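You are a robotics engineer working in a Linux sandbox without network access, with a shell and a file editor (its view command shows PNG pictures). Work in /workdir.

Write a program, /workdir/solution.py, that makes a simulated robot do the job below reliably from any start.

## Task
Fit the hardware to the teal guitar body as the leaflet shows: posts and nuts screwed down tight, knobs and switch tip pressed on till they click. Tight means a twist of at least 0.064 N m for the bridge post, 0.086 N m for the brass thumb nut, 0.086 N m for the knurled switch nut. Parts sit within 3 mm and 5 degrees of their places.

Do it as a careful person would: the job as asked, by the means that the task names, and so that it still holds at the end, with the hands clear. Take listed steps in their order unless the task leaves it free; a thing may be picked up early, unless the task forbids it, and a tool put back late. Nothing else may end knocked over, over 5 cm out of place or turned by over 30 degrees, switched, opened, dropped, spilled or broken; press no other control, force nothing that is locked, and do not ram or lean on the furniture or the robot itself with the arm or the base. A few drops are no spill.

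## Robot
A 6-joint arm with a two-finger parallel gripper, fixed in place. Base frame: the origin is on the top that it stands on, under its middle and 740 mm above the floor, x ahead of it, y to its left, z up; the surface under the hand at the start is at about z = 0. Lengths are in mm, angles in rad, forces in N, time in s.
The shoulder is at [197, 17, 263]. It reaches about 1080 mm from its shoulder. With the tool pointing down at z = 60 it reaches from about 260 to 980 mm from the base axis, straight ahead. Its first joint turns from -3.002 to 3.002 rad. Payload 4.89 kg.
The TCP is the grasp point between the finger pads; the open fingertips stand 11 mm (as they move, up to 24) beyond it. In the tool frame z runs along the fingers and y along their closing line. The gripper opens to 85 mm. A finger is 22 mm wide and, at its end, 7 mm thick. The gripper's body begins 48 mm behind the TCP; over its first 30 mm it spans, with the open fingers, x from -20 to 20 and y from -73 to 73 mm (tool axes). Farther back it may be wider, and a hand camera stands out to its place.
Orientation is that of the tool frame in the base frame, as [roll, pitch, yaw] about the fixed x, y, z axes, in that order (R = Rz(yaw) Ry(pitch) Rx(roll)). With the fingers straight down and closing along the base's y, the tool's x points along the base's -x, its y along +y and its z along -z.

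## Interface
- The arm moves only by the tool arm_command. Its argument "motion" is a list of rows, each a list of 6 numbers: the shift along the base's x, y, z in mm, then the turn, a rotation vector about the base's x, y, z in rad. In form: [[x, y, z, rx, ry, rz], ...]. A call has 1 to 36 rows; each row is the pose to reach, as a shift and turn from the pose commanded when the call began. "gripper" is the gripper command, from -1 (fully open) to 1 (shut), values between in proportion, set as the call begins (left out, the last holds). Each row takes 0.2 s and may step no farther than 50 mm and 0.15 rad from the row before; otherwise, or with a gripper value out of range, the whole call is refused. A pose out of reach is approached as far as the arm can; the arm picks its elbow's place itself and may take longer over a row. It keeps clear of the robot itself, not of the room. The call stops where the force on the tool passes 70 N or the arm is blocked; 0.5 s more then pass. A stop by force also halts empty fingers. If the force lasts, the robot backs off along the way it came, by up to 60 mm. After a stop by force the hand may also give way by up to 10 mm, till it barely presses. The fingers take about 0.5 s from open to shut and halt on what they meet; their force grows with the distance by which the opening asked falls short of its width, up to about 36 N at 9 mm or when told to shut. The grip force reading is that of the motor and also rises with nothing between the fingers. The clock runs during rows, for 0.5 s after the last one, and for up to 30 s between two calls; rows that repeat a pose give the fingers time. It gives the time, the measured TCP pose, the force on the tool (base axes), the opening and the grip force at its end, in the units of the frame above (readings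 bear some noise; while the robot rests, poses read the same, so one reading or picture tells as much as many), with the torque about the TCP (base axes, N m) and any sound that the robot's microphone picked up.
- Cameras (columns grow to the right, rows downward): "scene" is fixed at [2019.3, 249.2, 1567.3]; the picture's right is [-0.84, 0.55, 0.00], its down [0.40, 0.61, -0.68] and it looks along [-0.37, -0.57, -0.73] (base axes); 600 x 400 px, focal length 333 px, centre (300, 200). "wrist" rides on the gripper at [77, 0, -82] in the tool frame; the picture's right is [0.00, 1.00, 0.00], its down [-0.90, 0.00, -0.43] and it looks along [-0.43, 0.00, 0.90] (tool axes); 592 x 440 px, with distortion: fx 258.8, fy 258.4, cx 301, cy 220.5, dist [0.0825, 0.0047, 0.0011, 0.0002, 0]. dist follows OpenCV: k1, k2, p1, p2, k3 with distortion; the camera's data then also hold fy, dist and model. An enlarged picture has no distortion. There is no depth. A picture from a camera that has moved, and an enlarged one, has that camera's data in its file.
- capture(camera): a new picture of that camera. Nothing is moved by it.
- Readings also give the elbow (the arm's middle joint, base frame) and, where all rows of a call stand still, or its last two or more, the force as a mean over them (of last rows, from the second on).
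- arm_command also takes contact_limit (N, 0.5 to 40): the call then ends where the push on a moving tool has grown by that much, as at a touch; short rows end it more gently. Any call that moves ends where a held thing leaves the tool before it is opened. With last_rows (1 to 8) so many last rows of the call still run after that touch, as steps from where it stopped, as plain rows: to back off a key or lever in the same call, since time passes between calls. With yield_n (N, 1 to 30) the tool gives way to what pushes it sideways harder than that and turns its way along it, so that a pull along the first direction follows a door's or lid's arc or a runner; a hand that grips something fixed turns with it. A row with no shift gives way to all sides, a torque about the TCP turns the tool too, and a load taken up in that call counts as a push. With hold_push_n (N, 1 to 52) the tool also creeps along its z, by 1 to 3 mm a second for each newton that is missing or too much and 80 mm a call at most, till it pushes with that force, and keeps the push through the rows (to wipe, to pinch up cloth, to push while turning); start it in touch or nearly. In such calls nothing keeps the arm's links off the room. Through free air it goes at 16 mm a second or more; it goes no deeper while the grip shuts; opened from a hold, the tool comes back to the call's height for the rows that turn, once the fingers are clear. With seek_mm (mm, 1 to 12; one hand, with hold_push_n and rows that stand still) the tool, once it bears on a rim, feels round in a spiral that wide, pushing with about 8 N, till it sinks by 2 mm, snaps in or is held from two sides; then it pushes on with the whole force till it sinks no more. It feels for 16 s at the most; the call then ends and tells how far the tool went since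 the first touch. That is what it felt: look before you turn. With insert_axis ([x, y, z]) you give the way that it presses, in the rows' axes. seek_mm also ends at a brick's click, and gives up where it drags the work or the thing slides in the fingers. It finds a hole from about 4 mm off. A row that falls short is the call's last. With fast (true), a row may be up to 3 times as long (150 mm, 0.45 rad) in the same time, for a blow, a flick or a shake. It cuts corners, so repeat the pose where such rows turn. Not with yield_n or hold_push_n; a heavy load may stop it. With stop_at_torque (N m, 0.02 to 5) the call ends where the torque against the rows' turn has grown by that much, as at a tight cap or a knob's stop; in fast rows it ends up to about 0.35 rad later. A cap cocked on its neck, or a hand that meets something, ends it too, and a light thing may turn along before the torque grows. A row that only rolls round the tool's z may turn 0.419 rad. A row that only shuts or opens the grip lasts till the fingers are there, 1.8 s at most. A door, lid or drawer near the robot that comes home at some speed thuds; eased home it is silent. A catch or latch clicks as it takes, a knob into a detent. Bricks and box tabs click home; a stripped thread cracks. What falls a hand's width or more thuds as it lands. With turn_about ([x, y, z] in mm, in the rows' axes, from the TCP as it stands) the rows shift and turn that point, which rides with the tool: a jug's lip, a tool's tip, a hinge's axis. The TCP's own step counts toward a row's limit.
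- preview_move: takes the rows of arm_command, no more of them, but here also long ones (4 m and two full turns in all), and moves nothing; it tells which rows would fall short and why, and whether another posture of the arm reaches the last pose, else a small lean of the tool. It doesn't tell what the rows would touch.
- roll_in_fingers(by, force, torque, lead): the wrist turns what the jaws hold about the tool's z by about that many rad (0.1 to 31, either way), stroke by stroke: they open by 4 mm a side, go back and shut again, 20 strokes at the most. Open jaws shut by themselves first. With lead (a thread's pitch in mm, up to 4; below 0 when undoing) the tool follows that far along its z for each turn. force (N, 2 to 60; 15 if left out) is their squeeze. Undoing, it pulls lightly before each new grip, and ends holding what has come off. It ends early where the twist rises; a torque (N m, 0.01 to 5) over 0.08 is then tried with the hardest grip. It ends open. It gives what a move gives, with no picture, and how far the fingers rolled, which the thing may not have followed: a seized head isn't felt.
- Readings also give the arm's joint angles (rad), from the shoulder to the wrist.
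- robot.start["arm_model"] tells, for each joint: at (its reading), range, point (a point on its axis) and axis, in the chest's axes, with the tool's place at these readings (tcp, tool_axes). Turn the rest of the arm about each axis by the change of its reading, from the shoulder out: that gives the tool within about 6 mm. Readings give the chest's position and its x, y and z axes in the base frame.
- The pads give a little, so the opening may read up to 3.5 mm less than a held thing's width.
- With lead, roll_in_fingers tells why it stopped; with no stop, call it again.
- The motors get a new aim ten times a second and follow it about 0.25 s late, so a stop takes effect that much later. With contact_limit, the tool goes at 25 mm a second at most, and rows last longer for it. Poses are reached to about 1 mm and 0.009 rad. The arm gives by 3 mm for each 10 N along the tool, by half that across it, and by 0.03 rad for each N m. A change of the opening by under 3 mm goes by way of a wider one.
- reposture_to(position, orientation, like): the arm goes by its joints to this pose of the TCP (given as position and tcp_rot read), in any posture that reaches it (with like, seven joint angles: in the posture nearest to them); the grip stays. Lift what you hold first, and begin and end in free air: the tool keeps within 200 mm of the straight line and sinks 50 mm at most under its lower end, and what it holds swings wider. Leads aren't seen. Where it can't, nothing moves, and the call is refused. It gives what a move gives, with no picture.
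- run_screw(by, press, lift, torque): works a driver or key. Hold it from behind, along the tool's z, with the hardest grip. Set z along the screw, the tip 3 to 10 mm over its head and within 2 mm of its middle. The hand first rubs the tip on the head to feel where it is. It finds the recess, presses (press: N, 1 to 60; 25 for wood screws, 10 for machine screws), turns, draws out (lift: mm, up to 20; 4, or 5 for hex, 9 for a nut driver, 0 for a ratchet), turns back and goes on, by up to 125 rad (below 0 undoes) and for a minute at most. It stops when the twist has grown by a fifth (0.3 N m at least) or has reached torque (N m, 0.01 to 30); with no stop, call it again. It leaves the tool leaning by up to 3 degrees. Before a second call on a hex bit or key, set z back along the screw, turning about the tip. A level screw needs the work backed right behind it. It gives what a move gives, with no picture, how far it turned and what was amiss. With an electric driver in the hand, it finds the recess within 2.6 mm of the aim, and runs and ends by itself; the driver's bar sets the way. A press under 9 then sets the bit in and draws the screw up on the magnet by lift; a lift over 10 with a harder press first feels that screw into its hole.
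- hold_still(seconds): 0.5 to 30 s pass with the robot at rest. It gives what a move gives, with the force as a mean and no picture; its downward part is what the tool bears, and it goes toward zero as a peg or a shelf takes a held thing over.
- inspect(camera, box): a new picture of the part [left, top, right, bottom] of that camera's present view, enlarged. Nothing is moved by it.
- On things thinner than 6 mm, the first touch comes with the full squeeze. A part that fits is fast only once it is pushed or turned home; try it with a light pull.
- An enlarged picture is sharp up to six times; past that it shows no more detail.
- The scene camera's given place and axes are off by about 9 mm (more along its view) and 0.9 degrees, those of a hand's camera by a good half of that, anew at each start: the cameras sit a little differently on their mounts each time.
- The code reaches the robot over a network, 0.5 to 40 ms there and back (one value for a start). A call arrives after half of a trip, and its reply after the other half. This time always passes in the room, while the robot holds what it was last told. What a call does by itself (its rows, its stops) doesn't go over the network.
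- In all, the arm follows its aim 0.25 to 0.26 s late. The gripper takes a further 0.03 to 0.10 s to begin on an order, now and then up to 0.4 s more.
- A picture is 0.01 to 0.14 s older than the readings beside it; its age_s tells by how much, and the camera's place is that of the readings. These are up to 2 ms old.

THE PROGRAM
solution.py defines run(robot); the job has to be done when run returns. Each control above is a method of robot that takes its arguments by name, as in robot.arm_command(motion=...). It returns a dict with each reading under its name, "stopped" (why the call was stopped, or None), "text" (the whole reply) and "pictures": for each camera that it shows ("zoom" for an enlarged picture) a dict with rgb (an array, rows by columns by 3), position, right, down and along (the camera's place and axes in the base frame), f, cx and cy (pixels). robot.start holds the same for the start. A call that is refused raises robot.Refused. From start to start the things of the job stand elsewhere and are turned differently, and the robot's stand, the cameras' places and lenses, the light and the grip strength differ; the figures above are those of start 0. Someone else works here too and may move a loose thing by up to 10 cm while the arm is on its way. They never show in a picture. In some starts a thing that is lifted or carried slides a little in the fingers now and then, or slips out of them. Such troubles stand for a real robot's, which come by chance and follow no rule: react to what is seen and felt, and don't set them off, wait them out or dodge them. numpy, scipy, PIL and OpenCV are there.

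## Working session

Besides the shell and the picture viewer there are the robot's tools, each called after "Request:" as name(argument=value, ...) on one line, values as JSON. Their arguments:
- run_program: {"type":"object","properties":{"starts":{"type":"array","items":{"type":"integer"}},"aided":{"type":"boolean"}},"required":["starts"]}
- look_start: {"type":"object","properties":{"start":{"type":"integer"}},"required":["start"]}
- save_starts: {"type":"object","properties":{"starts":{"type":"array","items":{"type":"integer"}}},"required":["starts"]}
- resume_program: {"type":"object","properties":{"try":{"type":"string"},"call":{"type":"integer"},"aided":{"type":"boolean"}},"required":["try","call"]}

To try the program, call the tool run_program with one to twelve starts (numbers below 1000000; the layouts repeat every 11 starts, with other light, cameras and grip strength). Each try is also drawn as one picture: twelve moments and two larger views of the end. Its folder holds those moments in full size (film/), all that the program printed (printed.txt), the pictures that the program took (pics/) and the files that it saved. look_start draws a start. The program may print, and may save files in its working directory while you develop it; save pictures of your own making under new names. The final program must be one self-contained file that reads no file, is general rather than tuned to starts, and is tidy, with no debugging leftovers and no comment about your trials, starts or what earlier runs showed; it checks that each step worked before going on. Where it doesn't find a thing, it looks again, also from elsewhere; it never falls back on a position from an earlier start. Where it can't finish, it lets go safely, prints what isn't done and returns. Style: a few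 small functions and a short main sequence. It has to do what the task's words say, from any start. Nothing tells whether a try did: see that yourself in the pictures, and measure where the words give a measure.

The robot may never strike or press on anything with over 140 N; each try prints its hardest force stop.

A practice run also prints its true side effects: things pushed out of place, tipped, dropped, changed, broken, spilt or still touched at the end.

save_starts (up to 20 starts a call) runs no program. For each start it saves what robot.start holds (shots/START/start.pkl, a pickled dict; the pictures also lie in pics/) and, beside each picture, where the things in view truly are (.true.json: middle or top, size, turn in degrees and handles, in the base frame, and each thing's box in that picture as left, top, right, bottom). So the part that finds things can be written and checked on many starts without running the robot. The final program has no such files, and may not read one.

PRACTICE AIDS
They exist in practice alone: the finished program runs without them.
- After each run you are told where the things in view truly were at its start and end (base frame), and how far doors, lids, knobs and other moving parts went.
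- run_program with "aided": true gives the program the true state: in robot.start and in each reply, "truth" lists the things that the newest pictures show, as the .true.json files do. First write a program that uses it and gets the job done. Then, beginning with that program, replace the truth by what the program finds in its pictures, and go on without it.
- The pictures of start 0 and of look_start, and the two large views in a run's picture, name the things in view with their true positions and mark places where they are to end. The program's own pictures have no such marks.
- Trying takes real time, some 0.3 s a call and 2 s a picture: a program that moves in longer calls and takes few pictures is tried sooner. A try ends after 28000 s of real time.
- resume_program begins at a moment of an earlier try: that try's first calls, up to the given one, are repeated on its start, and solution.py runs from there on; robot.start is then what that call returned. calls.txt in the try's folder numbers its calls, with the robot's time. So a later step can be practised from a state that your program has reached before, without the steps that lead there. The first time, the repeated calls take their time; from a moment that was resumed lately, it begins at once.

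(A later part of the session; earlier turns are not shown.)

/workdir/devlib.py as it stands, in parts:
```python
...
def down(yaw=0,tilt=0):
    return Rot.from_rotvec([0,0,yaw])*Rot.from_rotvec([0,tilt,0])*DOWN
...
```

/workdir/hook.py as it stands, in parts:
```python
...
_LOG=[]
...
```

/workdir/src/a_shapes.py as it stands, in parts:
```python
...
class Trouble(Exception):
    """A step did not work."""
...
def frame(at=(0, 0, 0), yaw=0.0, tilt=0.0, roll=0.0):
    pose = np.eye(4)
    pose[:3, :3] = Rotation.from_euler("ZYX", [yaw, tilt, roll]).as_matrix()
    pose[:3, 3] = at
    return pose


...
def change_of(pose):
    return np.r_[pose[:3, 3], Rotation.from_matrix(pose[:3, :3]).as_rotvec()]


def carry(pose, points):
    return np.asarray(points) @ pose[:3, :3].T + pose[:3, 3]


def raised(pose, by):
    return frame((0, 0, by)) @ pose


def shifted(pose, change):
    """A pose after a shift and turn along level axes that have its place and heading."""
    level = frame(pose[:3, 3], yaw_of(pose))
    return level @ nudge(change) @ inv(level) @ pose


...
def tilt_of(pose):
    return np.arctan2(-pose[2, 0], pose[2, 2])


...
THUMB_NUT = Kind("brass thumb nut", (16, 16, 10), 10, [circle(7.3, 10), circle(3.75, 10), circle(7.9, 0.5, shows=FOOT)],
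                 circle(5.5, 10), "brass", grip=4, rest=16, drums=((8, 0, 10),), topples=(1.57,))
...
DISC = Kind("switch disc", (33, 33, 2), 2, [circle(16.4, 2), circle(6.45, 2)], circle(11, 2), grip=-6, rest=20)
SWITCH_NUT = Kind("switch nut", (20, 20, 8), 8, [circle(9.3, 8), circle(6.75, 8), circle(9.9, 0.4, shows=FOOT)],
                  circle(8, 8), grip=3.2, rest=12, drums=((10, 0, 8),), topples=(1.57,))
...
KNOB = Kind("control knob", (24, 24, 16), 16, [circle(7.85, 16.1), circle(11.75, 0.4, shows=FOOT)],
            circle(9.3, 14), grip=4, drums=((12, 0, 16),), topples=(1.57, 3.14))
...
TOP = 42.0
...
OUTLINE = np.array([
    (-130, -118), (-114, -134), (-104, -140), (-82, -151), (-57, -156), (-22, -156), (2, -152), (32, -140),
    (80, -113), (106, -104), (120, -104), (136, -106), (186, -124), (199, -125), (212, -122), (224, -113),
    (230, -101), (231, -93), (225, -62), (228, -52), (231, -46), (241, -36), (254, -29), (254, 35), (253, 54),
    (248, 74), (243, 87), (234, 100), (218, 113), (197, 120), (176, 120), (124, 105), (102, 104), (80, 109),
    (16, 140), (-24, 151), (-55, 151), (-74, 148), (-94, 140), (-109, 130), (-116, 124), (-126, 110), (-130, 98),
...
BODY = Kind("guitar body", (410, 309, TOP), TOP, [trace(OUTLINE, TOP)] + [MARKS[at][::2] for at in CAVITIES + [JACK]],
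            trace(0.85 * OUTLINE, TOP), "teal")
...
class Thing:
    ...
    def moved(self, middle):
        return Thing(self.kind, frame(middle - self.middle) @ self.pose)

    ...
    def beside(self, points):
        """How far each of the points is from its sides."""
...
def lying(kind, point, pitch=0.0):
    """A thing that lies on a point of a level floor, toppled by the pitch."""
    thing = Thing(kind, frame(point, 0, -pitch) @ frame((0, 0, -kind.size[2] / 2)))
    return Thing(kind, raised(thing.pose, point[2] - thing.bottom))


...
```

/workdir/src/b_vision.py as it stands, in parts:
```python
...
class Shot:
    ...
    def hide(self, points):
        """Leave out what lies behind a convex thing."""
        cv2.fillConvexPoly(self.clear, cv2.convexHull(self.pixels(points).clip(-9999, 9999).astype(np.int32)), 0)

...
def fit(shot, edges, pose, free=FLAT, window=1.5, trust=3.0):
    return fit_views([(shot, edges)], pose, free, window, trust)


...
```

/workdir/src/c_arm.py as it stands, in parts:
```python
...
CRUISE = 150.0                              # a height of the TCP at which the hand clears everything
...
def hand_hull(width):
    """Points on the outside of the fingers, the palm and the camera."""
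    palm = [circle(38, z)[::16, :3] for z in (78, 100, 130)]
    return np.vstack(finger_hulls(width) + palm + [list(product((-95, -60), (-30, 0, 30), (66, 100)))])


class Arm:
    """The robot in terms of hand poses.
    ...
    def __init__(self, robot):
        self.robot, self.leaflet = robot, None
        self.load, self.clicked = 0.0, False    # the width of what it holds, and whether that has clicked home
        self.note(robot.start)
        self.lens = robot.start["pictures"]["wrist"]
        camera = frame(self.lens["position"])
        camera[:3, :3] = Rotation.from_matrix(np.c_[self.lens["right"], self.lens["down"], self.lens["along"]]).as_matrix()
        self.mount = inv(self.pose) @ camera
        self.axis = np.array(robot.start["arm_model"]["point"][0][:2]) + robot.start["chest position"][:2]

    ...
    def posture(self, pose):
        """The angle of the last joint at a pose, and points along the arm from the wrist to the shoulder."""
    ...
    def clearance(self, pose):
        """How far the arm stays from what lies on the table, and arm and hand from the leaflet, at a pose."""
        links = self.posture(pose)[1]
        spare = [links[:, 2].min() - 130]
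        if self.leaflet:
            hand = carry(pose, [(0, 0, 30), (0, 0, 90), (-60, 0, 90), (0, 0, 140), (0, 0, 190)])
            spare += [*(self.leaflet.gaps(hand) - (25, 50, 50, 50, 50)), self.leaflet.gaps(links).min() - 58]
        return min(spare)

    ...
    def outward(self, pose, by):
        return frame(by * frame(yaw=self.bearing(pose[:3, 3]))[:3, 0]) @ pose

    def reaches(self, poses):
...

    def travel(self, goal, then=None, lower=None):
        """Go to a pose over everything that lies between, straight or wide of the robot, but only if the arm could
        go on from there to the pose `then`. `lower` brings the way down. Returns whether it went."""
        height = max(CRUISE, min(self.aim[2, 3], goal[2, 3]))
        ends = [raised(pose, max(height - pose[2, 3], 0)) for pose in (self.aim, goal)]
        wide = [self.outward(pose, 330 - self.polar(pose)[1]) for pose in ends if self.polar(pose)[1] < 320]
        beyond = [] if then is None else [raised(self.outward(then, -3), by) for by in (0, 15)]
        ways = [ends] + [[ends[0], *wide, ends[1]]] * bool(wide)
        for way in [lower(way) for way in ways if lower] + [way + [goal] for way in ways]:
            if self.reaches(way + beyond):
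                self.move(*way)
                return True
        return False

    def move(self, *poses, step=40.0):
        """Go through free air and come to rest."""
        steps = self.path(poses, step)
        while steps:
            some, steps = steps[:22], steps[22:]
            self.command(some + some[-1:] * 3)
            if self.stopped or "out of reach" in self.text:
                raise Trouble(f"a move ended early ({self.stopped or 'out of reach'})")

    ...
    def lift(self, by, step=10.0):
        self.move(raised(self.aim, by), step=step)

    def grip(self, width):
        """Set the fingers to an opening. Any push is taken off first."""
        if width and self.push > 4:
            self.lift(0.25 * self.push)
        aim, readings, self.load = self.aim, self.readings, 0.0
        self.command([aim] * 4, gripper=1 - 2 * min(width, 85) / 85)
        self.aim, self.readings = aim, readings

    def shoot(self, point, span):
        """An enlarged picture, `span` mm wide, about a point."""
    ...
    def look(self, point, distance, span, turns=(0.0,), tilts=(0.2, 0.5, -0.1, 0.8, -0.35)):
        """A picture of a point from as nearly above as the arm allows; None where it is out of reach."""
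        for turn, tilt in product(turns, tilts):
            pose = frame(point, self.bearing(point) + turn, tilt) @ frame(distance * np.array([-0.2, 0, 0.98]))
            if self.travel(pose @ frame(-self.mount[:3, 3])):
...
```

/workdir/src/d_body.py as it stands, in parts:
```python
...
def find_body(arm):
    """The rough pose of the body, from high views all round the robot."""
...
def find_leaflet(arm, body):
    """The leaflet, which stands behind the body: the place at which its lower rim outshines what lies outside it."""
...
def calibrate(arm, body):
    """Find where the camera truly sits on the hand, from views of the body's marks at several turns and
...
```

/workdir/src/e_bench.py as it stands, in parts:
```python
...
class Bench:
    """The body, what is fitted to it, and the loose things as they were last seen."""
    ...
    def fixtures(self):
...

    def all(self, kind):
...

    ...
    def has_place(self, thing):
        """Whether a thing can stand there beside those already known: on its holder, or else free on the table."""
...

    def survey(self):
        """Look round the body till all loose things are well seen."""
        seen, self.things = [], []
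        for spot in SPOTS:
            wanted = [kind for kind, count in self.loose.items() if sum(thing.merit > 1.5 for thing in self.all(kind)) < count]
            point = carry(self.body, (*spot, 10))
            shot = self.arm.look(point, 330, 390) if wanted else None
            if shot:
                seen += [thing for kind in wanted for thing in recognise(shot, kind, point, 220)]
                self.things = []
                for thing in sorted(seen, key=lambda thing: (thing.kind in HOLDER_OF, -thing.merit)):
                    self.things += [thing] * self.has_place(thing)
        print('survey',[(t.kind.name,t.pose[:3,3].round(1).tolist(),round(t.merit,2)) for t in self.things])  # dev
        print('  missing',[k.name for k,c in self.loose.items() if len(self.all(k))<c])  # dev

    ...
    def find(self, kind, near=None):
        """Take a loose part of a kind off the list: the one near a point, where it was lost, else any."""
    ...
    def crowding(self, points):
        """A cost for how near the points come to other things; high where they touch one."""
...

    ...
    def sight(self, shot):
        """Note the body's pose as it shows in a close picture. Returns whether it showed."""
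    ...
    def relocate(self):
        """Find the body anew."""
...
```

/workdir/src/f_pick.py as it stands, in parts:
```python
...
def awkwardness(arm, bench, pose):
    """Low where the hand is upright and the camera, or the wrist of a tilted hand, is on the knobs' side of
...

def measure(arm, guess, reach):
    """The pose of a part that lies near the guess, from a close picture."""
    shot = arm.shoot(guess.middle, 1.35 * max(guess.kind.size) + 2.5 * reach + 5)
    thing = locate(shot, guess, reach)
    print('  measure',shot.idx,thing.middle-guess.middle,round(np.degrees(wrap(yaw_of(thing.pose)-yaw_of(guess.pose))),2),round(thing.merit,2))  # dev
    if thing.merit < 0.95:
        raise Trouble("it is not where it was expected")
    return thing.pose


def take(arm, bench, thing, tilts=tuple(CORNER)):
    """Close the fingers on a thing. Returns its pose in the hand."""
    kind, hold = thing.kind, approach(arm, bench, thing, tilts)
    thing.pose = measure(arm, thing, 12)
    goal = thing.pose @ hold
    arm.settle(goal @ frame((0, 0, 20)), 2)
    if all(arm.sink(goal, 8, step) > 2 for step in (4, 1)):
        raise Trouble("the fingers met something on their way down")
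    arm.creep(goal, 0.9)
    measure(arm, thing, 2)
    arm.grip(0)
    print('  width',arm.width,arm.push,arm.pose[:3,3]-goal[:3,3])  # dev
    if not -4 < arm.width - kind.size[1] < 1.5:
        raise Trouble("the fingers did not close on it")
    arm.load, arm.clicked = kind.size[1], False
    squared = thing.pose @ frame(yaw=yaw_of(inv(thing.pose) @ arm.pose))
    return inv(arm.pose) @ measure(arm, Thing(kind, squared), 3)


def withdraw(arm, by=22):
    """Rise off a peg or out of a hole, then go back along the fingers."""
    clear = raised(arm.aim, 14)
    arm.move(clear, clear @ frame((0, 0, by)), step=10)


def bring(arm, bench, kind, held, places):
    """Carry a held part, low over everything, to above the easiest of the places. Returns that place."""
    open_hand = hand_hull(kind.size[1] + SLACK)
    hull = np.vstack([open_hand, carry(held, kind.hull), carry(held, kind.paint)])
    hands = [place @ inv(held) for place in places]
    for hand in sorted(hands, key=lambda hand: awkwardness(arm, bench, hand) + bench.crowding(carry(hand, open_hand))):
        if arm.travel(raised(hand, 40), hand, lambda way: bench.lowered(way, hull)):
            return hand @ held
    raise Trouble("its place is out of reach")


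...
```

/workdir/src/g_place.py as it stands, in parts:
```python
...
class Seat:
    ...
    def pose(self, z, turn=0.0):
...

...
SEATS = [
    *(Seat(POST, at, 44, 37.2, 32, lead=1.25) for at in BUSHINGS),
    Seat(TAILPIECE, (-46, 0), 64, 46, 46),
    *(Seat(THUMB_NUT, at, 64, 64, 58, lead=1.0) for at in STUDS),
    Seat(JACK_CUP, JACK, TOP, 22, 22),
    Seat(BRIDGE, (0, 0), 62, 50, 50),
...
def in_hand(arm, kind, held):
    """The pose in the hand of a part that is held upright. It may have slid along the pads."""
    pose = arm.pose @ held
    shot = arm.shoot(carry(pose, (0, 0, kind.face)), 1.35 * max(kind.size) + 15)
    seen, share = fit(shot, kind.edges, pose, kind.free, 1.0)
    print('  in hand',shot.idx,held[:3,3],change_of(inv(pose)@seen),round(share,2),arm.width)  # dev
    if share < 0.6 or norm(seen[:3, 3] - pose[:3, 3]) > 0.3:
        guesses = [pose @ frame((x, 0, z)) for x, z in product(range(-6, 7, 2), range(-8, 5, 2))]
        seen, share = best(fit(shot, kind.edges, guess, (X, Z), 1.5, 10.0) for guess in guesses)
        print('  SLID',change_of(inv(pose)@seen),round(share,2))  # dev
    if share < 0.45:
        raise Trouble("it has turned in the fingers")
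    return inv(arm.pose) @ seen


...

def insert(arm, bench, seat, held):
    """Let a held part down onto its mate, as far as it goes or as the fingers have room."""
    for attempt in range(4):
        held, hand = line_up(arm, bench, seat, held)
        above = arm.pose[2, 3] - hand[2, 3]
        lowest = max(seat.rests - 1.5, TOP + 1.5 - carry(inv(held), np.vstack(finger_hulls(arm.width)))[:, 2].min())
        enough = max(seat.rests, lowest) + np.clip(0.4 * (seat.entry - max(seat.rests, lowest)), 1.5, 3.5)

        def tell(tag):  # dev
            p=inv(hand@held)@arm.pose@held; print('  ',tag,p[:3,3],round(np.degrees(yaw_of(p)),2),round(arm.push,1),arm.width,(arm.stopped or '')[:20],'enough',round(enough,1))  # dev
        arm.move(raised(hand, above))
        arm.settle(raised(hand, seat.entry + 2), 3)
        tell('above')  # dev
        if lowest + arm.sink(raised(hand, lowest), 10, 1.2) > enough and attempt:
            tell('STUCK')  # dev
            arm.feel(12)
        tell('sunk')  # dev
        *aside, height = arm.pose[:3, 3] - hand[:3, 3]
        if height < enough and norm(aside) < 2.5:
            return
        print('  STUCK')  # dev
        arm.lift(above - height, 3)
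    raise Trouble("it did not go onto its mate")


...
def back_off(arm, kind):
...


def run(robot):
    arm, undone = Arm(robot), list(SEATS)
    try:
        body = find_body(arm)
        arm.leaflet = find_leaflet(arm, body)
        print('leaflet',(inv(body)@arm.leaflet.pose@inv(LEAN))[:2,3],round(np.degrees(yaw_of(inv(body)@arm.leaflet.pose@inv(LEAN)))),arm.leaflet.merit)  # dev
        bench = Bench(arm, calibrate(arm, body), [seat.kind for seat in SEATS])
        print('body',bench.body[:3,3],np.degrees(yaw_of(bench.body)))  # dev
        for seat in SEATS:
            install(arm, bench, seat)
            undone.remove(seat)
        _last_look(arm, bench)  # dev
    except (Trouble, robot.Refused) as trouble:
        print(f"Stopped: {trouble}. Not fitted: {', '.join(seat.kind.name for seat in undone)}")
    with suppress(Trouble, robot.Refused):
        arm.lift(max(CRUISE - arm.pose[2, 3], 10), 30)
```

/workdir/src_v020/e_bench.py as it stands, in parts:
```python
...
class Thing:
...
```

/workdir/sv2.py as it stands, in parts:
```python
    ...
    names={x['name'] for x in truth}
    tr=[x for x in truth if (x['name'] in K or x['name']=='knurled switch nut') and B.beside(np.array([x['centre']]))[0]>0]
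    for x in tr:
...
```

View /workdir/v/a.png

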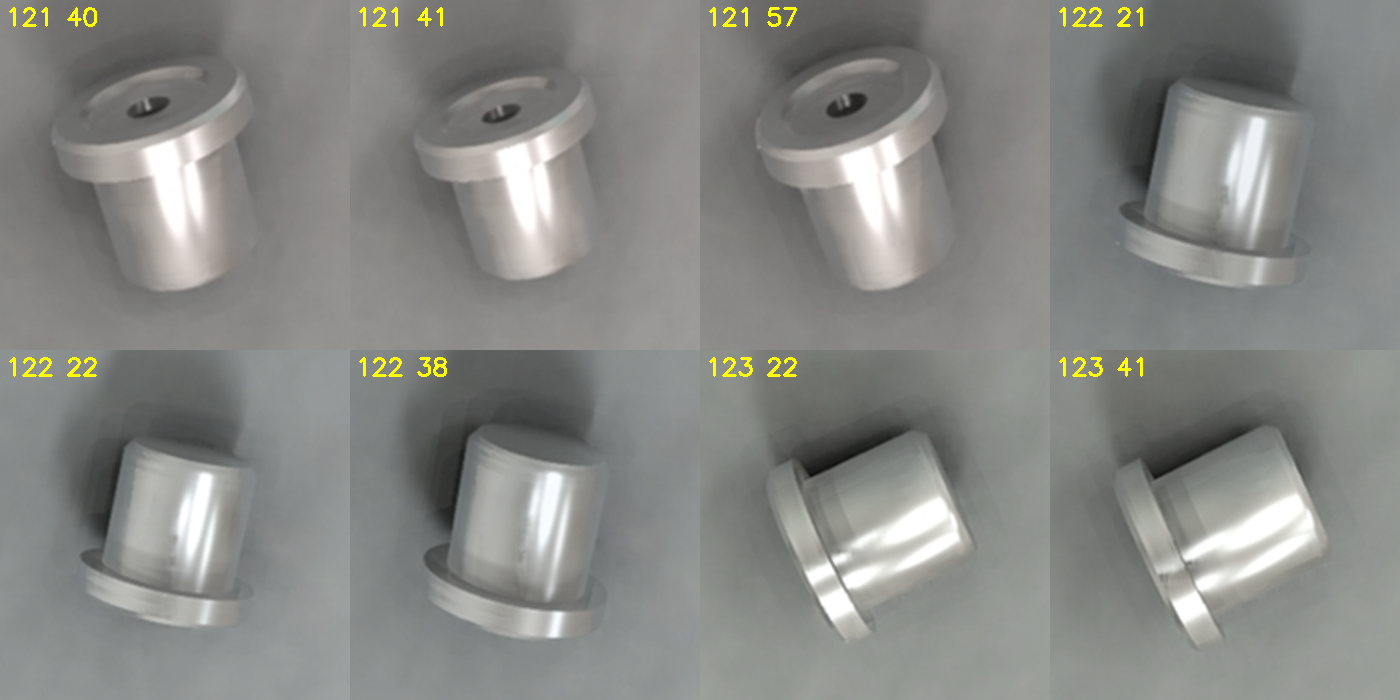

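```bash
cd /workdir && python - <<'F'
p='src/c_arm.py'; s=open(p).read()
i=s.index("    def travel("); j=s.index("    def move(")
s=s[:i]+'''    def eased(self, pose):
        """A pose moved along its radius to where the arm is neither cramped nor stretched."""
        hand, wrist = norm(carry(pose, [(0, 0, 0), (0, 0, 242)])[:, :2] - self.axis, axis=1)
        return self.outward(pose, max(340 - min(hand, wrist), 0) - max(wrist - 780, 0))

    def travel(self, goal, then=None, lower=None):
        """Go to a pose over everything that lies between, but only if the arm could go on from there to the pose
        `then`. `lower` brings the way down. Returns whether it went."""
        height = max(CRUISE, min(self.aim[2, 3], goal[2, 3]))
        start, end = (raised(pose, max(height - pose[2, 3], 0)) for pose in (self.aim, goal))
        ways, easy = [[start, end]], [self.eased(start), self.eased(end)]
        if not np.allclose(easy, ways[0]):
            ways += [[start, *easy, end], [*easy, end], easy]
        beyond = [] if then is None else [raised(self.outward(then, -3), by) for by in (0, 15)]
        for way in [lower(way) for way in ways[:2] if lower] + [way + [goal] for way in ways]:
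            if self.reaches(way + beyond):
                self.move(*way)
                return True
        return False

'''+s[j:]
s=s.replace('''        self.robot, self.leaflet = robot, None
''','''        self.robot, self.leaflet, self.rear = robot, None, np.zeros(3)
''')
s=s.replace('''        """How far the arm stays from what lies on the table, and arm and hand from the leaflet, at a pose."""
        links = self.posture(pose)[1]
        spare = [links[:, 2].min() - 130]
''','''        """How far the arm stays at a pose from what lies on the table, the wall to its rear and the leaflet."""
        links = self.posture(pose)[1]
        spare = [links[:, 2].min() - 130, 98 - (links @ self.rear).max()]
''')
open(p,'w').write(s)

p='src/e_bench.py'; s=open(p).read()
s=s.replace('''                    self.things += [thing] * self.has_place(thing)
''','''                    if self.has_place(thing):
                        self.things.append(thing)
''')
open(p,'w').write(s)

p='src/f_pick.py'; s=open(p).read()
s=s.replace("def measure(arm, guess, reach):","def measure(arm, guess, reach, least=0.95):").replace("    if thing.merit < 0.95:","    if thing.merit < least:")
s=s.replace("measure(arm, Thing(kind, squared), 3)","measure(arm, Thing(kind, squared), 3, 0.6)")
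s=s.replace('''    clear = raised(arm.aim, 14)
    arm.move(clear, clear @ frame((0, 0, by)), step=10)
''','''    if arm.pose[2, 3] < CRUISE:
        clear = raised(arm.aim, 14)
        arm.move(clear, clear @ frame((0, 0, by)), step=10)
''')
s=s.replace('''def bring(arm, bench, kind, held, places):
    """Carry a held part, low over everything, to above the easiest of the places. Returns that place."""''','''def bring(arm, bench, kind, held, places, aside=0.0):
    """Carry a held part, low over everything, to above the easiest of the places, or so far beside that, away from
    the camera. Returns that place."""''')
s=s.replace("arm.travel(raised(hand, 40), hand, lambda","arm.travel(shifted(hand, (aside, 0, 40, 0, 0, 0)), hand, lambda")
open(p,'w').write(s)

p='src/g_place.py'; s=open(p).read()
i=s.index("    if share < 0.6 or norm(seen"); j=s.index("def insert(")
s=s[:i]+'''    if share < 0.6 or norm(seen[:3, 3] - pose[:3, 3]) > 0.35:
        slides = [fit(shot, kind.edges, pose @ frame((x, 0, z)), (X, Z), 1.5, 5.0)
                  for x, z in product(range(-6, 7, 2), range(-8, 5, 2))]
        seen, share = max(slides, key=lambda slide: slide[1] - 0.02 * norm(slide[0][:3, 3] - pose[:3, 3]))
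        print('  SLID',change_of(inv(pose)@seen),round(share,2))  # dev
    if share < 0.35:
        raise Trouble("it has turned in the fingers")
    return inv(arm.pose) @ seen


def line_up(arm, bench, seat, held):
    """Bring a held part over its seat and measure both. Returns the part's pose in the hand, and the hand's pose
    at which the part would stand on the table under its seat."""
    places = [bench.body @ seat.pose(seat.rests, turn) for turn in seat.kind.turns]
    place = inv(bench.body) @ bring(arm, bench, seat.kind, held, places, 18 + 28 * tilt_of(inv(held)))
    shot = arm.shoot(carry(bench.body, (*seat.at, TOP)), 220)
    shot.hide(carry(arm.pose @ held, seat.kind.hull))
    if not bench.sight(shot):
        bench.relocate()
    place = bring(arm, bench, seat.kind, held, [bench.body @ place])
    held = in_hand(arm, seat.kind, held)
    return held, raised(place, -seat.rests) @ inv(held)


'''+s[j:]
s=s.replace('''        arm.leaflet = find_leaflet(arm, body)
''','''        arm.rear = body[:3, 1]
        arm.leaflet = find_leaflet(arm, body)
''')
open(p,'w').write(s)
F
cat > e40.py <<'F'
def run(robot):
    arm=Arm(robot); rng=np.random.default_rng(int(arm.lens['rgb'].sum()))
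    body=find_body(arm); arm.rear=body[:3,1]; arm.leaflet=find_leaflet(arm,body)
    bench=Bench(arm,calibrate(arm,body),[s.kind for s in SEATS]); bench.survey()
    order=[0,1,3,5,8,15,16,17]+list(rng.choice([2,6,7,9,10,12,13],3,replace=False))
    cases=[]; fallen=[]
    for n in order:
        seat=SEATS[n]; kind=seat.kind; print('=====',kind.name,arm.reply['clock'])
        try:
            if not bench.all(kind): continue
            thing=bench.find(kind)
            try: held=take(arm,bench,thing)
            except Trouble as t: print('take',t); back_off(arm,kind); continue
            withdraw(arm)
            topple=kind in (THUMB_NUT,SWITCH_NUT,KNOB) or kind.drums and rng.random()<0.4
            done=False
            if topple:
                for _ in range(400):
                    spot=carry(bench.body,(rng.uniform(-330,350),rng.uniform(-130,110),0))
                    b=Thing(BODY,bench.body); on=cv2.pointPolygonTest(OUTLINE,tuple(carry(inv(bench.body),spot)[:2]),True)
                    if -30<on<25 or min(t.beside([spot])[0] for t in bench.things+fallen+bench.fixtures()[1:])<32: continue
                    t0=tilt_of(inv(held)); hand=frame((*spot[:2],(TOP if on>0 else 0)+52),rng.uniform(-3.14,3.14),t0+1.3 if t0<0.1 else -0.7)
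                    if np.isfinite(awkwardness(arm,bench,hand)) and bench.crowding(carry(hand,hand_hull(30)))<1 and arm.travel(hand): done=True; break
            if not done:
                move=arm.move
                def half(*poses,**k): move(*poses[:max(int(len(poses)*rng.uniform(0.2,1.05)),1)],**k)
                arm.move=half
                try: bring(arm,bench,kind,held,[bench.body@seat.pose(seat.rests,t) for t in kind.turns])
                finally: del arm.move
                about=arm.pose@held; arm.move(raised(about@frame(tilt=rng.uniform(-.1,.1),roll=rng.uniform(-.1,.1))@inv(held),3))
            at=(arm.pose@held)[:3,3]
        except Trouble as t:
            print('TROUBLE',t); at=arm.pose[:3,3].copy(); done=False
        try:
            arm.grip(kind.size[1]+14); arm.lift(30)
            point=np.r_[at[:2],20]; first=len(_LOG)
            if not arm.look(point,280,2000): print('no look',at); continue
            for tile in point+list(product((-60,0,60),(-60,0,60),[0])): arm.shoot(tile,1.35*max(kind.size)+125)
            name={'switch nut':'knurled switch nut'}.get(kind.name,kind.name)
            T=[t for t in _LOG[first]['truth'] if t['name']==name and all(norm(np.array(t['centre'])-o.middle)>4 for o in bench.things+fallen)]
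            print('DROP',done,at,carry(inv(bench.body),at),[(t['centre'],t['tilt'],t['yaw']) for t in T])
            c=dict(kind=kind.name,first=first,at=at,body=bench.body,leaflet=arm.leaflet.pose,things=[(t.kind.name,t.pose) for t in bench.things],fallen=[(t.kind.name,t.pose) for t in fallen],truth=None,close=[])
            if T:
                t=min(T,key=lambda t:norm(np.array(t['centre'])-at)); c['truth']=t; m=np.array(t['centre'])
                fallen.append(lying(kind,(0,0,0)).moved(m))
                for turns,tilts in (((1.2,-1.2,0),(0.7,-0.3)),((-1.2,2.4,0),(0.7,-0.3))):
                    if arm.look(m,190,1.35*max(kind.size)+60,turns,tilts): c['close'].append(len(_LOG)-1)
            cases.append(c); _pk.dump(cases,open('cases.pkl','wb'))
        except Trouble as t: print('TROUBLE2',t)
F
bash dv.sh e40.py && python -c "import solution"
```

```text
(no output)
```

Request:
run_program(starts=[132,133,134,135,136,137,138,139,140,141,142], aided=true)

```text
start 132: the program ran to its end; ended at 643 s after 589 calls; force stops 1, the hardest at 70 N; side effects: none; picture: runs/026_start132/film.png
truly, at the start (base frame, mm): black pickup middle [426.0, -169.0, 11.0], turned 95.0 degrees; wide pickup ring middle [313.0, -147.0, 4.0], turned 88.0 degrees; slim white pickup middle [452.0, -58.0, 11.0], turned 97.0 degrees; slim pickup ring middle [341.0, -82.0, 4.0], turned 97.0 degrees; silver pickup middle [425.0, 6.0, 11.0], turned 87.0 degrees; wide pickup ring middle [296.0, -17.0, 4.0], turned 82.0 degrees; saddle bridge middle [423.0, -689.0, 6.0], turned 98.0 degrees; tailpiece middle [397.0, -754.0, 6.0], turned 71.0 degrees; jack cup middle [465.0, -813.0, 13.0], turned 116.0 degrees; bridge post middle [154.0, -767.0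, 19.0], turned 99.0 degrees; bridge post middle [147.0, -726.0, 19.0], turned 99.0 degrees; brass thumb nut middle [160.0, -809.0, 21.0], turned 99.0 degrees; control knob middle [304.0, -681.0, 8.0], turned 89.0 degrees; control knob middle [233.0, -769.0, 8.0], turned 112.0 degrees; control knob middle [231.0, -822.0, 8.0], turned 54.0 degrees; control knob middle [429.0, -866.0, 8.0], turned 76.0 degrees
truly, at the end (base frame, mm): black pickup middle [426.0, -169.0, 11.0], turned 95.0 degrees; wide pickup ring middle [313.0, -147.0, 4.0], turned 88.0 degrees; slim white pickup middle [452.0, -58.0, 11.0], turned 97.0 degrees; slim pickup ring middle [308.0, -391.0, 55.0], turned 91.0 degrees; silver pickup middle [425.0, 6.0, 11.0], turned 87.0 degrees; wide pickup ring middle [296.0, -17.0, 4.0], turned 82.0 degrees; saddle bridge middle [376.0, -606.0, 48.0], turned 96.0 degrees; jack cup middle [289.0, -379.0, 50.0], turned -76.0 degrees; switch disc middle [231.0, -199.0, 1.0], turned 84.0 degrees; bridge post middle [327.0, -535.0, 57.0], turned 101.0 degrees; brass thumb nut middle [374.0, -363.0, 47.0], turned -138.0 degrees; control knob middle [313.0, -410.0, 54.0], turned 35.0 degrees; control knob middle [260.0, -367.0, 50.0], turned 179.0 degrees; knurled switch nut middle [216.0, -478.0, 52.0], turned -48.0 degrees; switch tip middle [227.0, -300.0, 78.0], turned 87.0 degrees; teal guitar body middle [311.0, -434.0, 35.0], turned 90.0 degrees
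................................................................................................................................................................................................................................................................................................................................................................................................................................................................................................................................................................................................................................................................................................................................................................................................................................................................................................................................................................................................................................................................................................................................................................................................................................................................................................................................................................................................................................................................................................................................................................................................................................................................................................................................................................................................................................................................................................................................................................................................................................................................................................................................................................................................................................................................................................................................................................................................................................................................................................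...................................................................................................

start 133: the program ran to its end; ended at 618 s after 556 calls; force stops 0; side effects: none; picture: runs/026_start133/film.png
truly, at the start (base frame, mm): black pickup middle [450.0, -164.0, 11.0], turned 98.0 degrees; slim white pickup middle [455.0, -115.0, 11.0], turned 88.0 degrees; silver pickup middle [438.0, 11.0, 11.0], turned 108.0 degrees; wide pickup ring middle [292.0, 0.0, 4.0], turned 121.0 degrees; saddle bridge middle [389.0, -696.0, 6.0], turned 111.0 degrees; tailpiece middle [404.0, -746.0, 6.0], turned 93.0 degrees
truly, at the end (base frame, mm): black pickup middle [450.0, -164.0, 11.0], turned 98.0 degrees; slim white pickup middle [431.0, -164.0, 31.0], turned 128.0 degrees; silver pickup middle [310.0, -430.0, 43.0], turned 90.0 degrees; wide pickup ring middle [292.0, 0.0, 4.0], turned 121.0 degrees; saddle bridge middle [366.0, -624.0, 48.0], turned 105.0 degrees; tailpiece middle [404.0, -746.0, 6.0], turned 93.0 degrees; bridge post middle [226.0, -631.0, 9.0], turned 159.0 degrees; control knob middle [383.0, -525.0, 50.0], turned -98.0 degrees; post holder middle [119.0, -772.0, 11.0], turned 71.0 degrees; teal guitar body middle [312.0, -429.0, 35.0], turned 90.0 degrees; leaflet middle [17.0, -483.0, 133.0], turned 97.0 degrees
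................................................................................................................................................................................................................................................................................................................................................................................................................................................................................................................................................................................................................................................................................................................................................................................................................................................................................................................................................................................................................................................................................................................................................................................................................................................................................................................................................................................................................................................................................................................................................................................................................................................................................................................................................................................................................................................................................................................................................................................................................................................................................................................................................................................................................................................................................................................................................................................................................................................................................................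...................................................................................................

start 134: the program ran to its end; ended at 699 s after 586 calls; force stops 1, the hardest at 70 N; side effects: none; picture: runs/026_start134/film.png
truly, at the start (base frame, mm): black pickup middle [435.0, -162.0, 11.0], turned 91.0 degrees; wide pickup ring middle [287.0, -148.0, 4.0], turned 95.0 degrees; slim white pickup middle [436.0, -97.0, 11.0], turned 78.0 degrees; slim pickup ring middle [301.0, -68.0, 4.0], turned 110.0 degrees; silver pickup middle [450.0, -10.0, 11.0], turned 107.0 degrees; wide pickup ring middle [326.0, 19.0, 4.0], turned 107.0 degrees; saddle bridge middle [422.0, -677.0, 6.0], turned 72.0 degrees; tailpiece middle [394.0, -755.0, 6.0], turned 70.0 degrees; teal guitar body middle [312.0, -429.0, 35.0], turned 90.0 degrees
truly, at the end (base frame, mm): black pickup middle [435.0, -161.0, 11.0], turned 92.0 degrees; wide pickup ring middle [287.0, -148.0, 4.0], turned 96.0 degrees; slim white pickup middle [409.0, -230.0, 9.0], turned 69.0 degrees; slim pickup ring middle [317.0, -96.0, 4.0], turned 68.0 degrees; silver pickup middle [341.0, -399.0, 53.0], turned 94.0 degrees; wide pickup ring middle [326.0, 19.0, 4.0], turned 107.0 degrees; tailpiece middle [394.0, -755.0, 6.0], turned 70.0 degrees; bridge post middle [260.0, -317.0, 51.0], turned -129.0 degrees; brass thumb nut middle [280.0, -284.0, 50.0], turned -40.0 degrees; control knob middle [215.0, -449.0, 50.0], turned -60.0 degrees; control knob middle [315.0, -436.0, 40.0], turned 174.0 degrees; teal guitar body middle [312.0, -429.0, 35.0], turned 90.0 degrees; leaflet middle [-7.0, -422.0, 133.0], turned 77.0 degrees; post holder middle [113.0, -767.0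, 11.0], turned 110.0 degrees; switch parts holder middle [175.0, -72.0, 12.0], turned 76.0 degrees
............................................................................................................................................................................................................................................................................................................................................................................................................................................................................................................................................................................................................................................................................................................................................................................................................................................................................................................................................................................................................................................................................................................................................................................................................................................................................................................................................................................................................................................................................................................................................................................................................................................................................................................................................................................................................................................................................................................................................................................................................................................................................................................................................................................................................................................................................................................................................................................................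.......................................................................................................................................................................................................

start 135: the program ran to its end; ended at 590 s after 506 calls; force stops 0; side effects: none; picture: runs/026_start135/film.png
truly, at the start (base frame, mm): black pickup middle [424.0, -172.0, 11.0], turned 107.0 degrees; wide pickup ring middle [323.0, -150.0, 3.0], turned 93.0 degrees; slim white pickup middle [408.0, -83.0, 11.0], turned 82.0 degrees; slim pickup ring middle [308.0, -68.0, 3.0], turned 101.0 degrees; silver pickup middle [427.0, 7.0, 11.0], turned 67.0 degrees; wide pickup ring middle [314.0, 8.0, 3.0], turned 77.0 degrees; saddle bridge middle [402.0, -674.0, 6.0], turned 105.0 degrees; tailpiece middle [393.0, -736.0, 6.0], turned 79.0 degrees; jack cup middle [471.0, -790.0, 12.0], turned 102.0 degrees; switch disc middle [210.0, -118.0, 21.0], turned 117.0 degrees; bridge post middle [128.0, -741.0, 19.0], turned 112.0 degrees; bridge post middle [113.0, -702.0, 19.0], turned 112.0 degrees; brass thumb nut middle [144.0, -779.0, 21.0], turned 112.0 degrees; brass thumb nut middle [160.0, -818.0, 21.0], turned 112.0 degrees; control knob middle [248.0, -688.0, 8.0], turned 66.0 degrees; control knob middle [306.0, -736.0, 8.0], turned 120.0 degrees
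truly, at the end (base frame, mm): black pickup middle [424.0, -171.0, 11.0], turned 107.0 degrees; wide pickup ring middle [323.0, -150.0, 3.0], turned 93.0 degrees; slim white pickup middle [408.0, -83.0, 11.0], turned 82.0 degrees; slim pickup ring middle [332.0, -317.0, 43.0], turned 92.0 degrees; silver pickup middle [442.0, -203.0, 26.0], turned -17.0 degrees; wide pickup ring middle [314.0, 8.0, 3.0], turned 77.0 degrees; saddle bridge middle [389.0, -640.0, 6.0], turned 1.0 degrees; tailpiece middle [393.0, -736.0, 6.0], turned 79.0 degrees; bridge post middle [316.0, -542.0, 57.0], turned 113.0 degrees; control knob middle [306.0, -736.0, 8.0], turned 120.0 degrees; control knob middle [260.0, -576.0, 50.0], turned 164.0 degrees; post holder middle [136.0, -760.0, 10.0], turned 113.0 degrees; teal guitar body middle [312.0, -429.0, 34.0], turned 90.0 degrees; leaflet middle [-14.0, -483.0, 133.0], turned 65.0 degrees
...................................................................................................................................................................................................................................................................................................................................................................................................................................................................................................................................................................................................................................................................................................................................................................................................................................................................................................................................................................................................................................................................................................................................................................................................................................................................................................................................................................................................................................................................................................................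................................................................................................................................................................................................................................................................................................................................................................................................................................................................................................................................................................................................................................................................................................................................................................................................................................................................................................................................................................................................................................................................................

start 136: the program ran to its end; ended at 591 s after 499 calls; force stops 0; side effects: none; picture: runs/026_start136/film.png
truly, at the start (base frame, mm): black pickup middle [198.0, 405.0, 11.0], turned -172.0 degrees; wide pickup ring middle [226.0, 281.0, 4.0], turned -179.0 degrees; slim white pickup middle [130.0, 392.0, 11.0], turned -169.0 degrees; slim pickup ring middle [119.0, 289.0, 4.0], turned 178.0 degrees; silver pickup middle [50.0, 390.0, 11.0], turned -163.0 degrees; wide pickup ring middle [42.0, 267.0, 4.0], turned -176.0 degrees; saddle bridge middle [744.0, 351.0, 6.0], turned -180.0 degrees; tailpiece middle [806.0, 346.0, 6.0], turned 168.0 degrees; switch disc middle [181.0, 157.0, 21.0], turned -175.0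 degrees; control knob middle [727.0, 271.0, 8.0], turned -174.0 degrees; control knob middle [749.0, 157.0, 8.0], turned -153.0 degrees; control knob middle [808.0, 197.0, 8.0], turned 163.0 degrees; knurled switch nut middle [133.0, 152.0, 16.0], turned -175.0 degrees; teal guitar body middle [479.0, 262.0, 35.0], turned -180.0 degrees; switch parts holder middle [139.0, 153.0, 12.0], turned -175.0 degrees
truly, at the end (base frame, mm): black pickup middle [198.0, 405.0, 11.0], turned -172.0 degrees; wide pickup ring middle [220.0, 310.0, 4.0], turned -179.0 degrees; slim white pickup middle [130.0, 392.0, 11.0], turned -169.0 degrees; slim pickup ring middle [119.0, 289.0, 4.0], turned 178.0 degrees; silver pickup middle [333.0, 365.0, 53.0], turned -176.0 degrees; wide pickup ring middle [42.0, 267.0, 4.0], turned -176.0 degrees; switch disc middle [229.0, 180.0, 1.0], turned -176.0 degrees; control knob middle [307.0, 275.0, 39.0], turned 12.0 degrees; control knob middle [392.0, 279.0, 50.0], turned 22.0 degrees; knurled switch nut middle [375.0, 244.0, 42.0], turned -113.0 degrees; switch tip middle [218.0, 207.0, 9.0], turned -166.0 degrees; teal guitar body middle [479.0, 262.0, 35.0], turned 180.0 degrees; leaflet middle [392.0, -19.0, 133.0], turned 180.0 degrees; switch parts holder middle [139.0, 153.0, 12.0], turned -175.0 degrees; post holder middle [710.0, 58.0, 11.0], turned -177.0 degrees
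................................................................................................................................................................................................................................................................................................................................................................................................................................................................................................................................................................................................................................................................................................................................................................................................................................................................................................................................................................................................................................................................................................................................................................................................................................................................................................................................................................................................................................................................................................................................................................................................................................................................................................................................................................................................................................................................................................................................................................................................................................................................................................................................................................................................................................................................................................................................................................................................................................................................................................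...................................................................................................

start 137: the program ran to its end; ended at 684 s after 551 calls; force stops 0; side effects: none; picture: runs/026_start137/film.png
truly, at the start (base frame, mm): black pickup middle [442.0, -141.0, 11.0], turned 88.0 degrees; wide pickup ring middle [340.0, -180.0, 3.0], turned 95.0 degrees; slim white pickup middle [427.0, -67.0, 11.0], turned 109.0 degrees; slim pickup ring middle [301.0, -93.0, 3.0], turned 88.0 degrees; silver pickup middle [430.0, 0.0, 11.0], turned 96.0 degrees; wide pickup ring middle [310.0, -24.0, 3.0], turned 99.0 degrees; saddle bridge middle [418.0, -669.0, 6.0], turned 99.0 degrees; tailpiece middle [425.0, -730.0, 6.0], turned 91.0 degrees; jack cup middle [384.0, -870.0, 12.0], turned 120.0 degrees
truly, at the end (base frame, mm): black pickup middle [442.0, -141.0, 11.0], turned 88.0 degrees; wide pickup ring middle [345.0, -303.0, 45.0], turned 57.0 degrees; slim white pickup middle [427.0, -67.0, 11.0], turned 109.0 degrees; slim pickup ring middle [301.0, -93.0, 3.0], turned 88.0 degrees; silver pickup middle [329.0, -402.0, 53.0], turned 89.0 degrees; wide pickup ring middle [310.0, -24.0, 3.0], turned 99.0 degrees; saddle bridge middle [349.0, -543.0, 48.0], turned -71.0 degrees; tailpiece middle [425.0, -730.0, 6.0], turned 91.0 degrees; jack cup middle [322.0, -439.0, 45.0], turned -89.0 degrees; switch disc middle [199.0, -135.0, 21.0], turned 95.0 degrees; brass thumb nut middle [286.0, -382.0, 40.0], turned -1.0 degrees; control knob middle [321.0, -331.0, 44.0], turned -90.0 degrees; switch tip middle [231.0, -266.0, 46.0], turned 119.0 degrees; teal guitar body middle [311.0, -433.0, 34.0], turned 90.0 degrees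; leaflet middle [19.0, -534.0, 133.0], turned 84.0 degrees; switch parts holder middle [196.0, -93.0, 12.0], turned 95.0 degrees
..............................................................................................................................................................................................................................................................................................................................................................................................................................................................................................................................................................................................................................................................................................................................................................................................................................................................................................................................................................................................................................................................................................................................................................................................................................................................................................................................................................................................................................................................................................................................................................................................................................................................................................................................................................................................................................................................................................................................................................................................................................................................................................................................................................................................................................................................................................................................................................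.....................................................................................................................................................................................................................................

start 138: the program ran to its end; ended at 563 s after 522 calls; force stops 1, the hardest at 70 N; side effects: none; picture: runs/026_start138/film.png
truly, at the start (base frame, mm): black pickup middle [451.0, -165.0, 11.0], turned 103.0 degrees; wide pickup ring middle [315.0, -178.0, 4.0], turned 80.0 degrees; slim white pickup middle [433.0, -105.0, 11.0], turned 81.0 degrees; slim pickup ring middle [313.0, -102.0, 4.0], turned 113.0 degrees; silver pickup middle [410.0, -11.0, 11.0], turned 101.0 degrees; wide pickup ring middle [293.0, -22.0, 4.0], turned 92.0 degrees; saddle bridge middle [387.0, -684.0, 6.0], turned 99.0 degrees; tailpiece middle [403.0, -756.0, 6.0], turned 109.0 degrees; jack cup middle [367.0, -866.0, 13.0], turned 93.0 degrees; switch disc middle [174.0, -118.0, 21.0], turned 74.0 degrees; bridge post middle [233.0, -751.0, 19.0], turned 77.0 degrees; bridge post middle [243.0, -710.0, 19.0], turned 77.0 degrees; brass thumb nut middle [224.0, -792.0, 21.0], turned 77.0 degrees; brass thumb nut middle [214.0, -833.0, 21.0], turned 77.0 degrees; control knob middle [314.0, -689.0, 8.0], turned 87.0 degrees; control knob middle [317.0, -742.0, 8.0], turned 92.0 degrees
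truly, at the end (base frame, mm): black pickup middle [451.0, -165.0, 11.0], turned 103.0 degrees; wide pickup ring middle [315.0, -178.0, 4.0], turned 80.0 degrees; slim white pickup middle [413.0, -221.0, 9.0], turned -93.0 degrees; slim pickup ring middle [313.0, -102.0, 4.0], turned 113.0 degrees; silver pickup middle [410.0, -11.0, 11.0], turned 101.0 degrees; wide pickup ring middle [293.0, -22.0, 4.0], turned 92.0 degrees; tailpiece middle [403.0, -756.0, 6.0], turned 109.0 degrees; switch disc middle [204.0, -146.0, 8.0], turned 76.0 degrees; bridge post middle [345.0, -265.0, 51.0], turned 162.0 degrees; control knob middle [246.0, -390.0, 50.0], turned -171.0 degrees; knurled switch nut middle [458.0, -194.0, 4.0], turned 93.0 degrees; switch tip middle [354.0, -228.0, 5.0], turned -81.0 degrees; teal guitar body middle [312.0, -429.0, 35.0], turned 90.0 degrees; switch parts holder middle [186.0, -77.0, 12.0], turned 74.0 degrees; leaflet middle [5.0, -461.0, 133.0], turned 71.0 degrees
.........................................................................................................................................................................................................................................................................................................................................................................................................................................................................................................................................................................................................................................................................................................................................................................................................................................................................................................................................................................................................................................................................................................................................................................................................................................................................................................................................................................................................................................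..........................................................................................................................................................................................................................................................................................................................................................................................................................................................................................................................................................................................................................................................................................................................................................................................................................................................................................................................................................................................................................................................................................................................................................

start 139: the program ran to its end; ended at 668 s after 571 calls; force stops 0; side effects: none; picture: runs/026_start139/film.png
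truly, at the start (base frame, mm): black pickup middle [432.0, -172.0, 11.0], turned 93.0 degrees; wide pickup ring middle [304.0, -157.0, 4.0], turned 105.0 degrees; slim white pickup middle [421.0, -95.0, 11.0], turned 57.0 degrees; slim pickup ring middle [301.0, -89.0, 4.0], turned 85.0 degrees; silver pickup middle [446.0, 13.0, 11.0], turned 79.0 degrees; wide pickup ring middle [334.0, 6.0, 4.0], turned 104.0 degrees; saddle bridge middle [435.0, -683.0, 6.0], turned 89.0 degrees; tailpiece middle [393.0, -723.0, 6.0], turned 89.0 degrees; jack cup middle [443.0, -855.0, 13.0], turned 120.0 degrees; switch disc middle [182.0, -135.0, 21.0], turned 95.0 degrees; bridge post middle [206.0, -731.0, 19.0], turned 96.0 degrees; bridge post middle [202.0, -689.0, 19.0], turned 96.0 degrees; brass thumb nut middle [211.0, -772.0, 21.0], turned 96.0 degrees; brass thumb nut middle [215.0, -814.0, 21.0], turned 96.0 degrees; control knob middle [340.0, -667.0, 8.0], turned 106.0 degrees; control knob middle [296.0, -739.0, 8.0], turned 79.0 degrees
truly, at the end (base frame, mm): black pickup middle [432.0, -172.0, 11.0], turned 93.0 degrees; wide pickup ring middle [304.0, -157.0, 4.0], turned 105.0 degrees; slim white pickup middle [421.0, -95.0, 11.0], turned 57.0 degrees; silver pickup middle [429.0, -269.0, 53.0], turned 85.0 degrees; wide pickup ring middle [334.0, 6.0, 4.0], turned 104.0 degrees; saddle bridge middle [309.0, -463.0, 49.0], turned -81.0 degrees; tailpiece middle [370.0, -707.0, 10.0], turned 24.0 degrees; bridge post middle [246.0, -406.0, 51.0], turned 1.0 degrees; bridge post middle [325.0, -487.0, 51.0], turned -54.0 degrees; brass thumb nut middle [286.0, -426.0, 40.0], turned -29.0 degrees; control knob middle [371.0, -552.0, 50.0], turned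 168.0 degrees; control knob middle [243.0, -568.0, 50.0], turned -135.0 degrees; knurled switch nut middle [204.0, -456.0, 52.0], turned -109.0 degrees; switch tip middle [254.0, -171.0, 5.0], turned 40.0 degrees; teal guitar body middle [312.0, -429.0, 35.0], turned 90.0 degrees; post holder middle [208.0, -751.0, 11.0], turned 96.0 degrees
.......................................................................................................................................................................................................................................................................................................................................................................................................................................................................................................................................................................................................................................................................................................................................................................................................................................................................................................................................................................................................................................................................................................................................................................................................................................................................................................................................................................................................................................................................................................................................................................................................................................................................................................................................................................................................................................................................................................................................................................................................................................................................................................................................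............................................................................................................................................................................................................................................................................................................................................................................................................................................................

start 140: the program ran to its end; ended at 610 s after 620 calls; force stops 0; side effects: none; picture: runs/026_start140/film.png
truly, at the start (base frame, mm): black pickup middle [227.0, 377.0, 11.0], turned -164.0 degrees; wide pickup ring middle [198.0, 267.0, 4.0], turned 172.0 degrees; slim white pickup middle [124.0, 388.0, 11.0], turned -154.0 degrees; slim pickup ring middle [140.0, 260.0, 4.0], turned -180.0 degrees; silver pickup middle [42.0, 387.0, 11.0], turned -148.0 degrees; wide pickup ring middle [65.0, 268.0, 4.0], turned -142.0 degrees; saddle bridge middle [724.0, 394.0, 6.0], turned -173.0 degrees; tailpiece middle [790.0, 364.0, 6.0], turned 164.0 degrees; jack cup middle [889.0, 387.0, 13.0], turned 179.0 degrees; bridge post middle [793.0, 118.0, 19.0], turned 165.0 degrees; bridge post middle [752.0, 129.0, 19.0], turned 165.0 degrees; brass thumb nut middle [833.0, 107.0, 21.0], turned 165.0 degrees; brass thumb nut middle [874.0, 95.0, 21.0], turned 165.0 degrees; control knob middle [720.0, 285.0, 8.0], turned 170.0 degrees; control knob middle [726.0, 218.0, 8.0], turned -178.0 degrees; control knob middle [798.0, 248.0, 8.0], turned 166.0 degrees
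truly, at the end (base frame, mm): black pickup middle [227.0, 377.0, 11.0], turned -164.0 degrees; wide pickup ring middle [198.0, 267.0, 4.0], turned 172.0 degrees; slim white pickup middle [124.0, 388.0, 11.0], turned -154.0 degrees; slim pickup ring middle [368.0, 279.0, 53.0], turned 178.0 degrees; silver pickup middle [42.0, 387.0, 11.0], turned -148.0 degrees; wide pickup ring middle [65.0, 268.0, 4.0], turned -142.0 degrees; tailpiece middle [794.0, 363.0, 6.0], turned 161.0 degrees; switch disc middle [317.0, 187.0, 43.0], turned -176.0 degrees; brass thumb nut middle [424.0, 306.0, 47.0], turned -153.0 degrees; control knob middle [427.0, 194.0, 50.0], turned -83.0 degrees; control knob middle [377.0, 268.0, 44.0], turned -153.0 degrees; knurled switch nut middle [448.0, 184.0, 46.0], turned -46.0 degrees; switch tip middle [497.0, 261.0, 37.0], turned -126.0 degrees; teal guitar body middle [486.0, 261.0, 35.0], turned -180.0 degrees; leaflet middle [388.0, -63.0, 133.0], turned 162.0 degrees; switch parts holder middle [151.0, 168.0, 12.0], turned -178.0 degrees
............................................................................................................................................................................................................................................................................................................................................................................................................................................................................................................................................................................................................................................................................................................................................................................................................................................................................................................................................................................................................................................................................................................................................................................................................................................................................................................................................................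.......................................................................................................................................................................................................................................................................................................................................................................................................................................................................................................................................................................................................................................................................................................................................................................................................................................................................................................................................................................................................................................................................................................................................................................................................................................

start 141: the program ran to its end; ended at 622 s after 551 calls; force stops 0; side effects: none; picture: runs/026_start141/film.png
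truly, at the start (base frame, mm): black pickup middle [418.0, -177.0, 11.0], turned 80.0 degrees; wide pickup ring middle [310.0, -162.0, 4.0], turned 90.0 degrees; slim white pickup middle [455.0, -79.0, 11.0], turned 75.0 degrees; slim pickup ring middle [343.0, -100.0, 4.0], turned 87.0 degrees; silver pickup middle [411.0, -20.0, 11.0], turned 97.0 degrees; wide pickup ring middle [310.0, -18.0, 4.0], turned 90.0 degrees; saddle bridge middle [443.0, -684.0, 6.0], turned 79.0 degrees; tailpiece middle [424.0, -734.0, 6.0], turned 92.0 degrees; jack cup middle [401.0, -798.0, 13.0], turned 108.0 degrees; switch disc middle [215.0, -107.0, 21.0], turned 108.0 degrees; bridge post middle [221.0, -775.0, 19.0], turned 82.0 degrees; bridge post middle [227.0, -734.0, 19.0], turned 82.0 degrees; brass thumb nut middle [216.0, -817.0, 21.0], turned 82.0 degrees; brass thumb nut middle [211.0, -858.0, 21.0], turned 82.0 degrees; control knob middle [323.0, -689.0, 8.0], turned 66.0 degrees; control knob middle [297.0, -736.0, 8.0], turned 99.0 degrees
truly, at the end (base frame, mm): black pickup middle [418.0, -177.0, 11.0], turned 80.0 degrees; wide pickup ring middle [310.0, -162.0, 4.0], turned 90.0 degrees; slim white pickup middle [455.0, -79.0, 11.0], turned 75.0 degrees; slim pickup ring middle [328.0, -340.0, 46.0], turned 90.0 degrees; silver pickup middle [411.0, -20.0, 11.0], turned 97.0 degrees; wide pickup ring middle [310.0, -18.0, 4.0], turned 90.0 degrees; saddle bridge middle [422.0, -649.0, 6.0], turned 82.0 degrees; tailpiece middle [424.0, -734.0, 6.0], turned 92.0 degrees; jack cup middle [315.0, -655.0, 13.0], turned 90.0 degrees; switch disc middle [243.0, -188.0, 1.0], turned 116.0 degrees; bridge post middle [260.0, -657.0, 9.0], turned 102.0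 degrees; brass thumb nut middle [368.0, -577.0, 47.0], turned 159.0 degrees; control knob middle [323.0, -689.0, 8.0], turned 66.0 degrees; control knob middle [404.0, -517.0, 50.0], turned -104.0 degrees; post holder middle [219.0, -796.0, 11.0], turned 82.0 degrees; teal guitar body middle [312.0, -429.0, 35.0], turned 90.0 degrees
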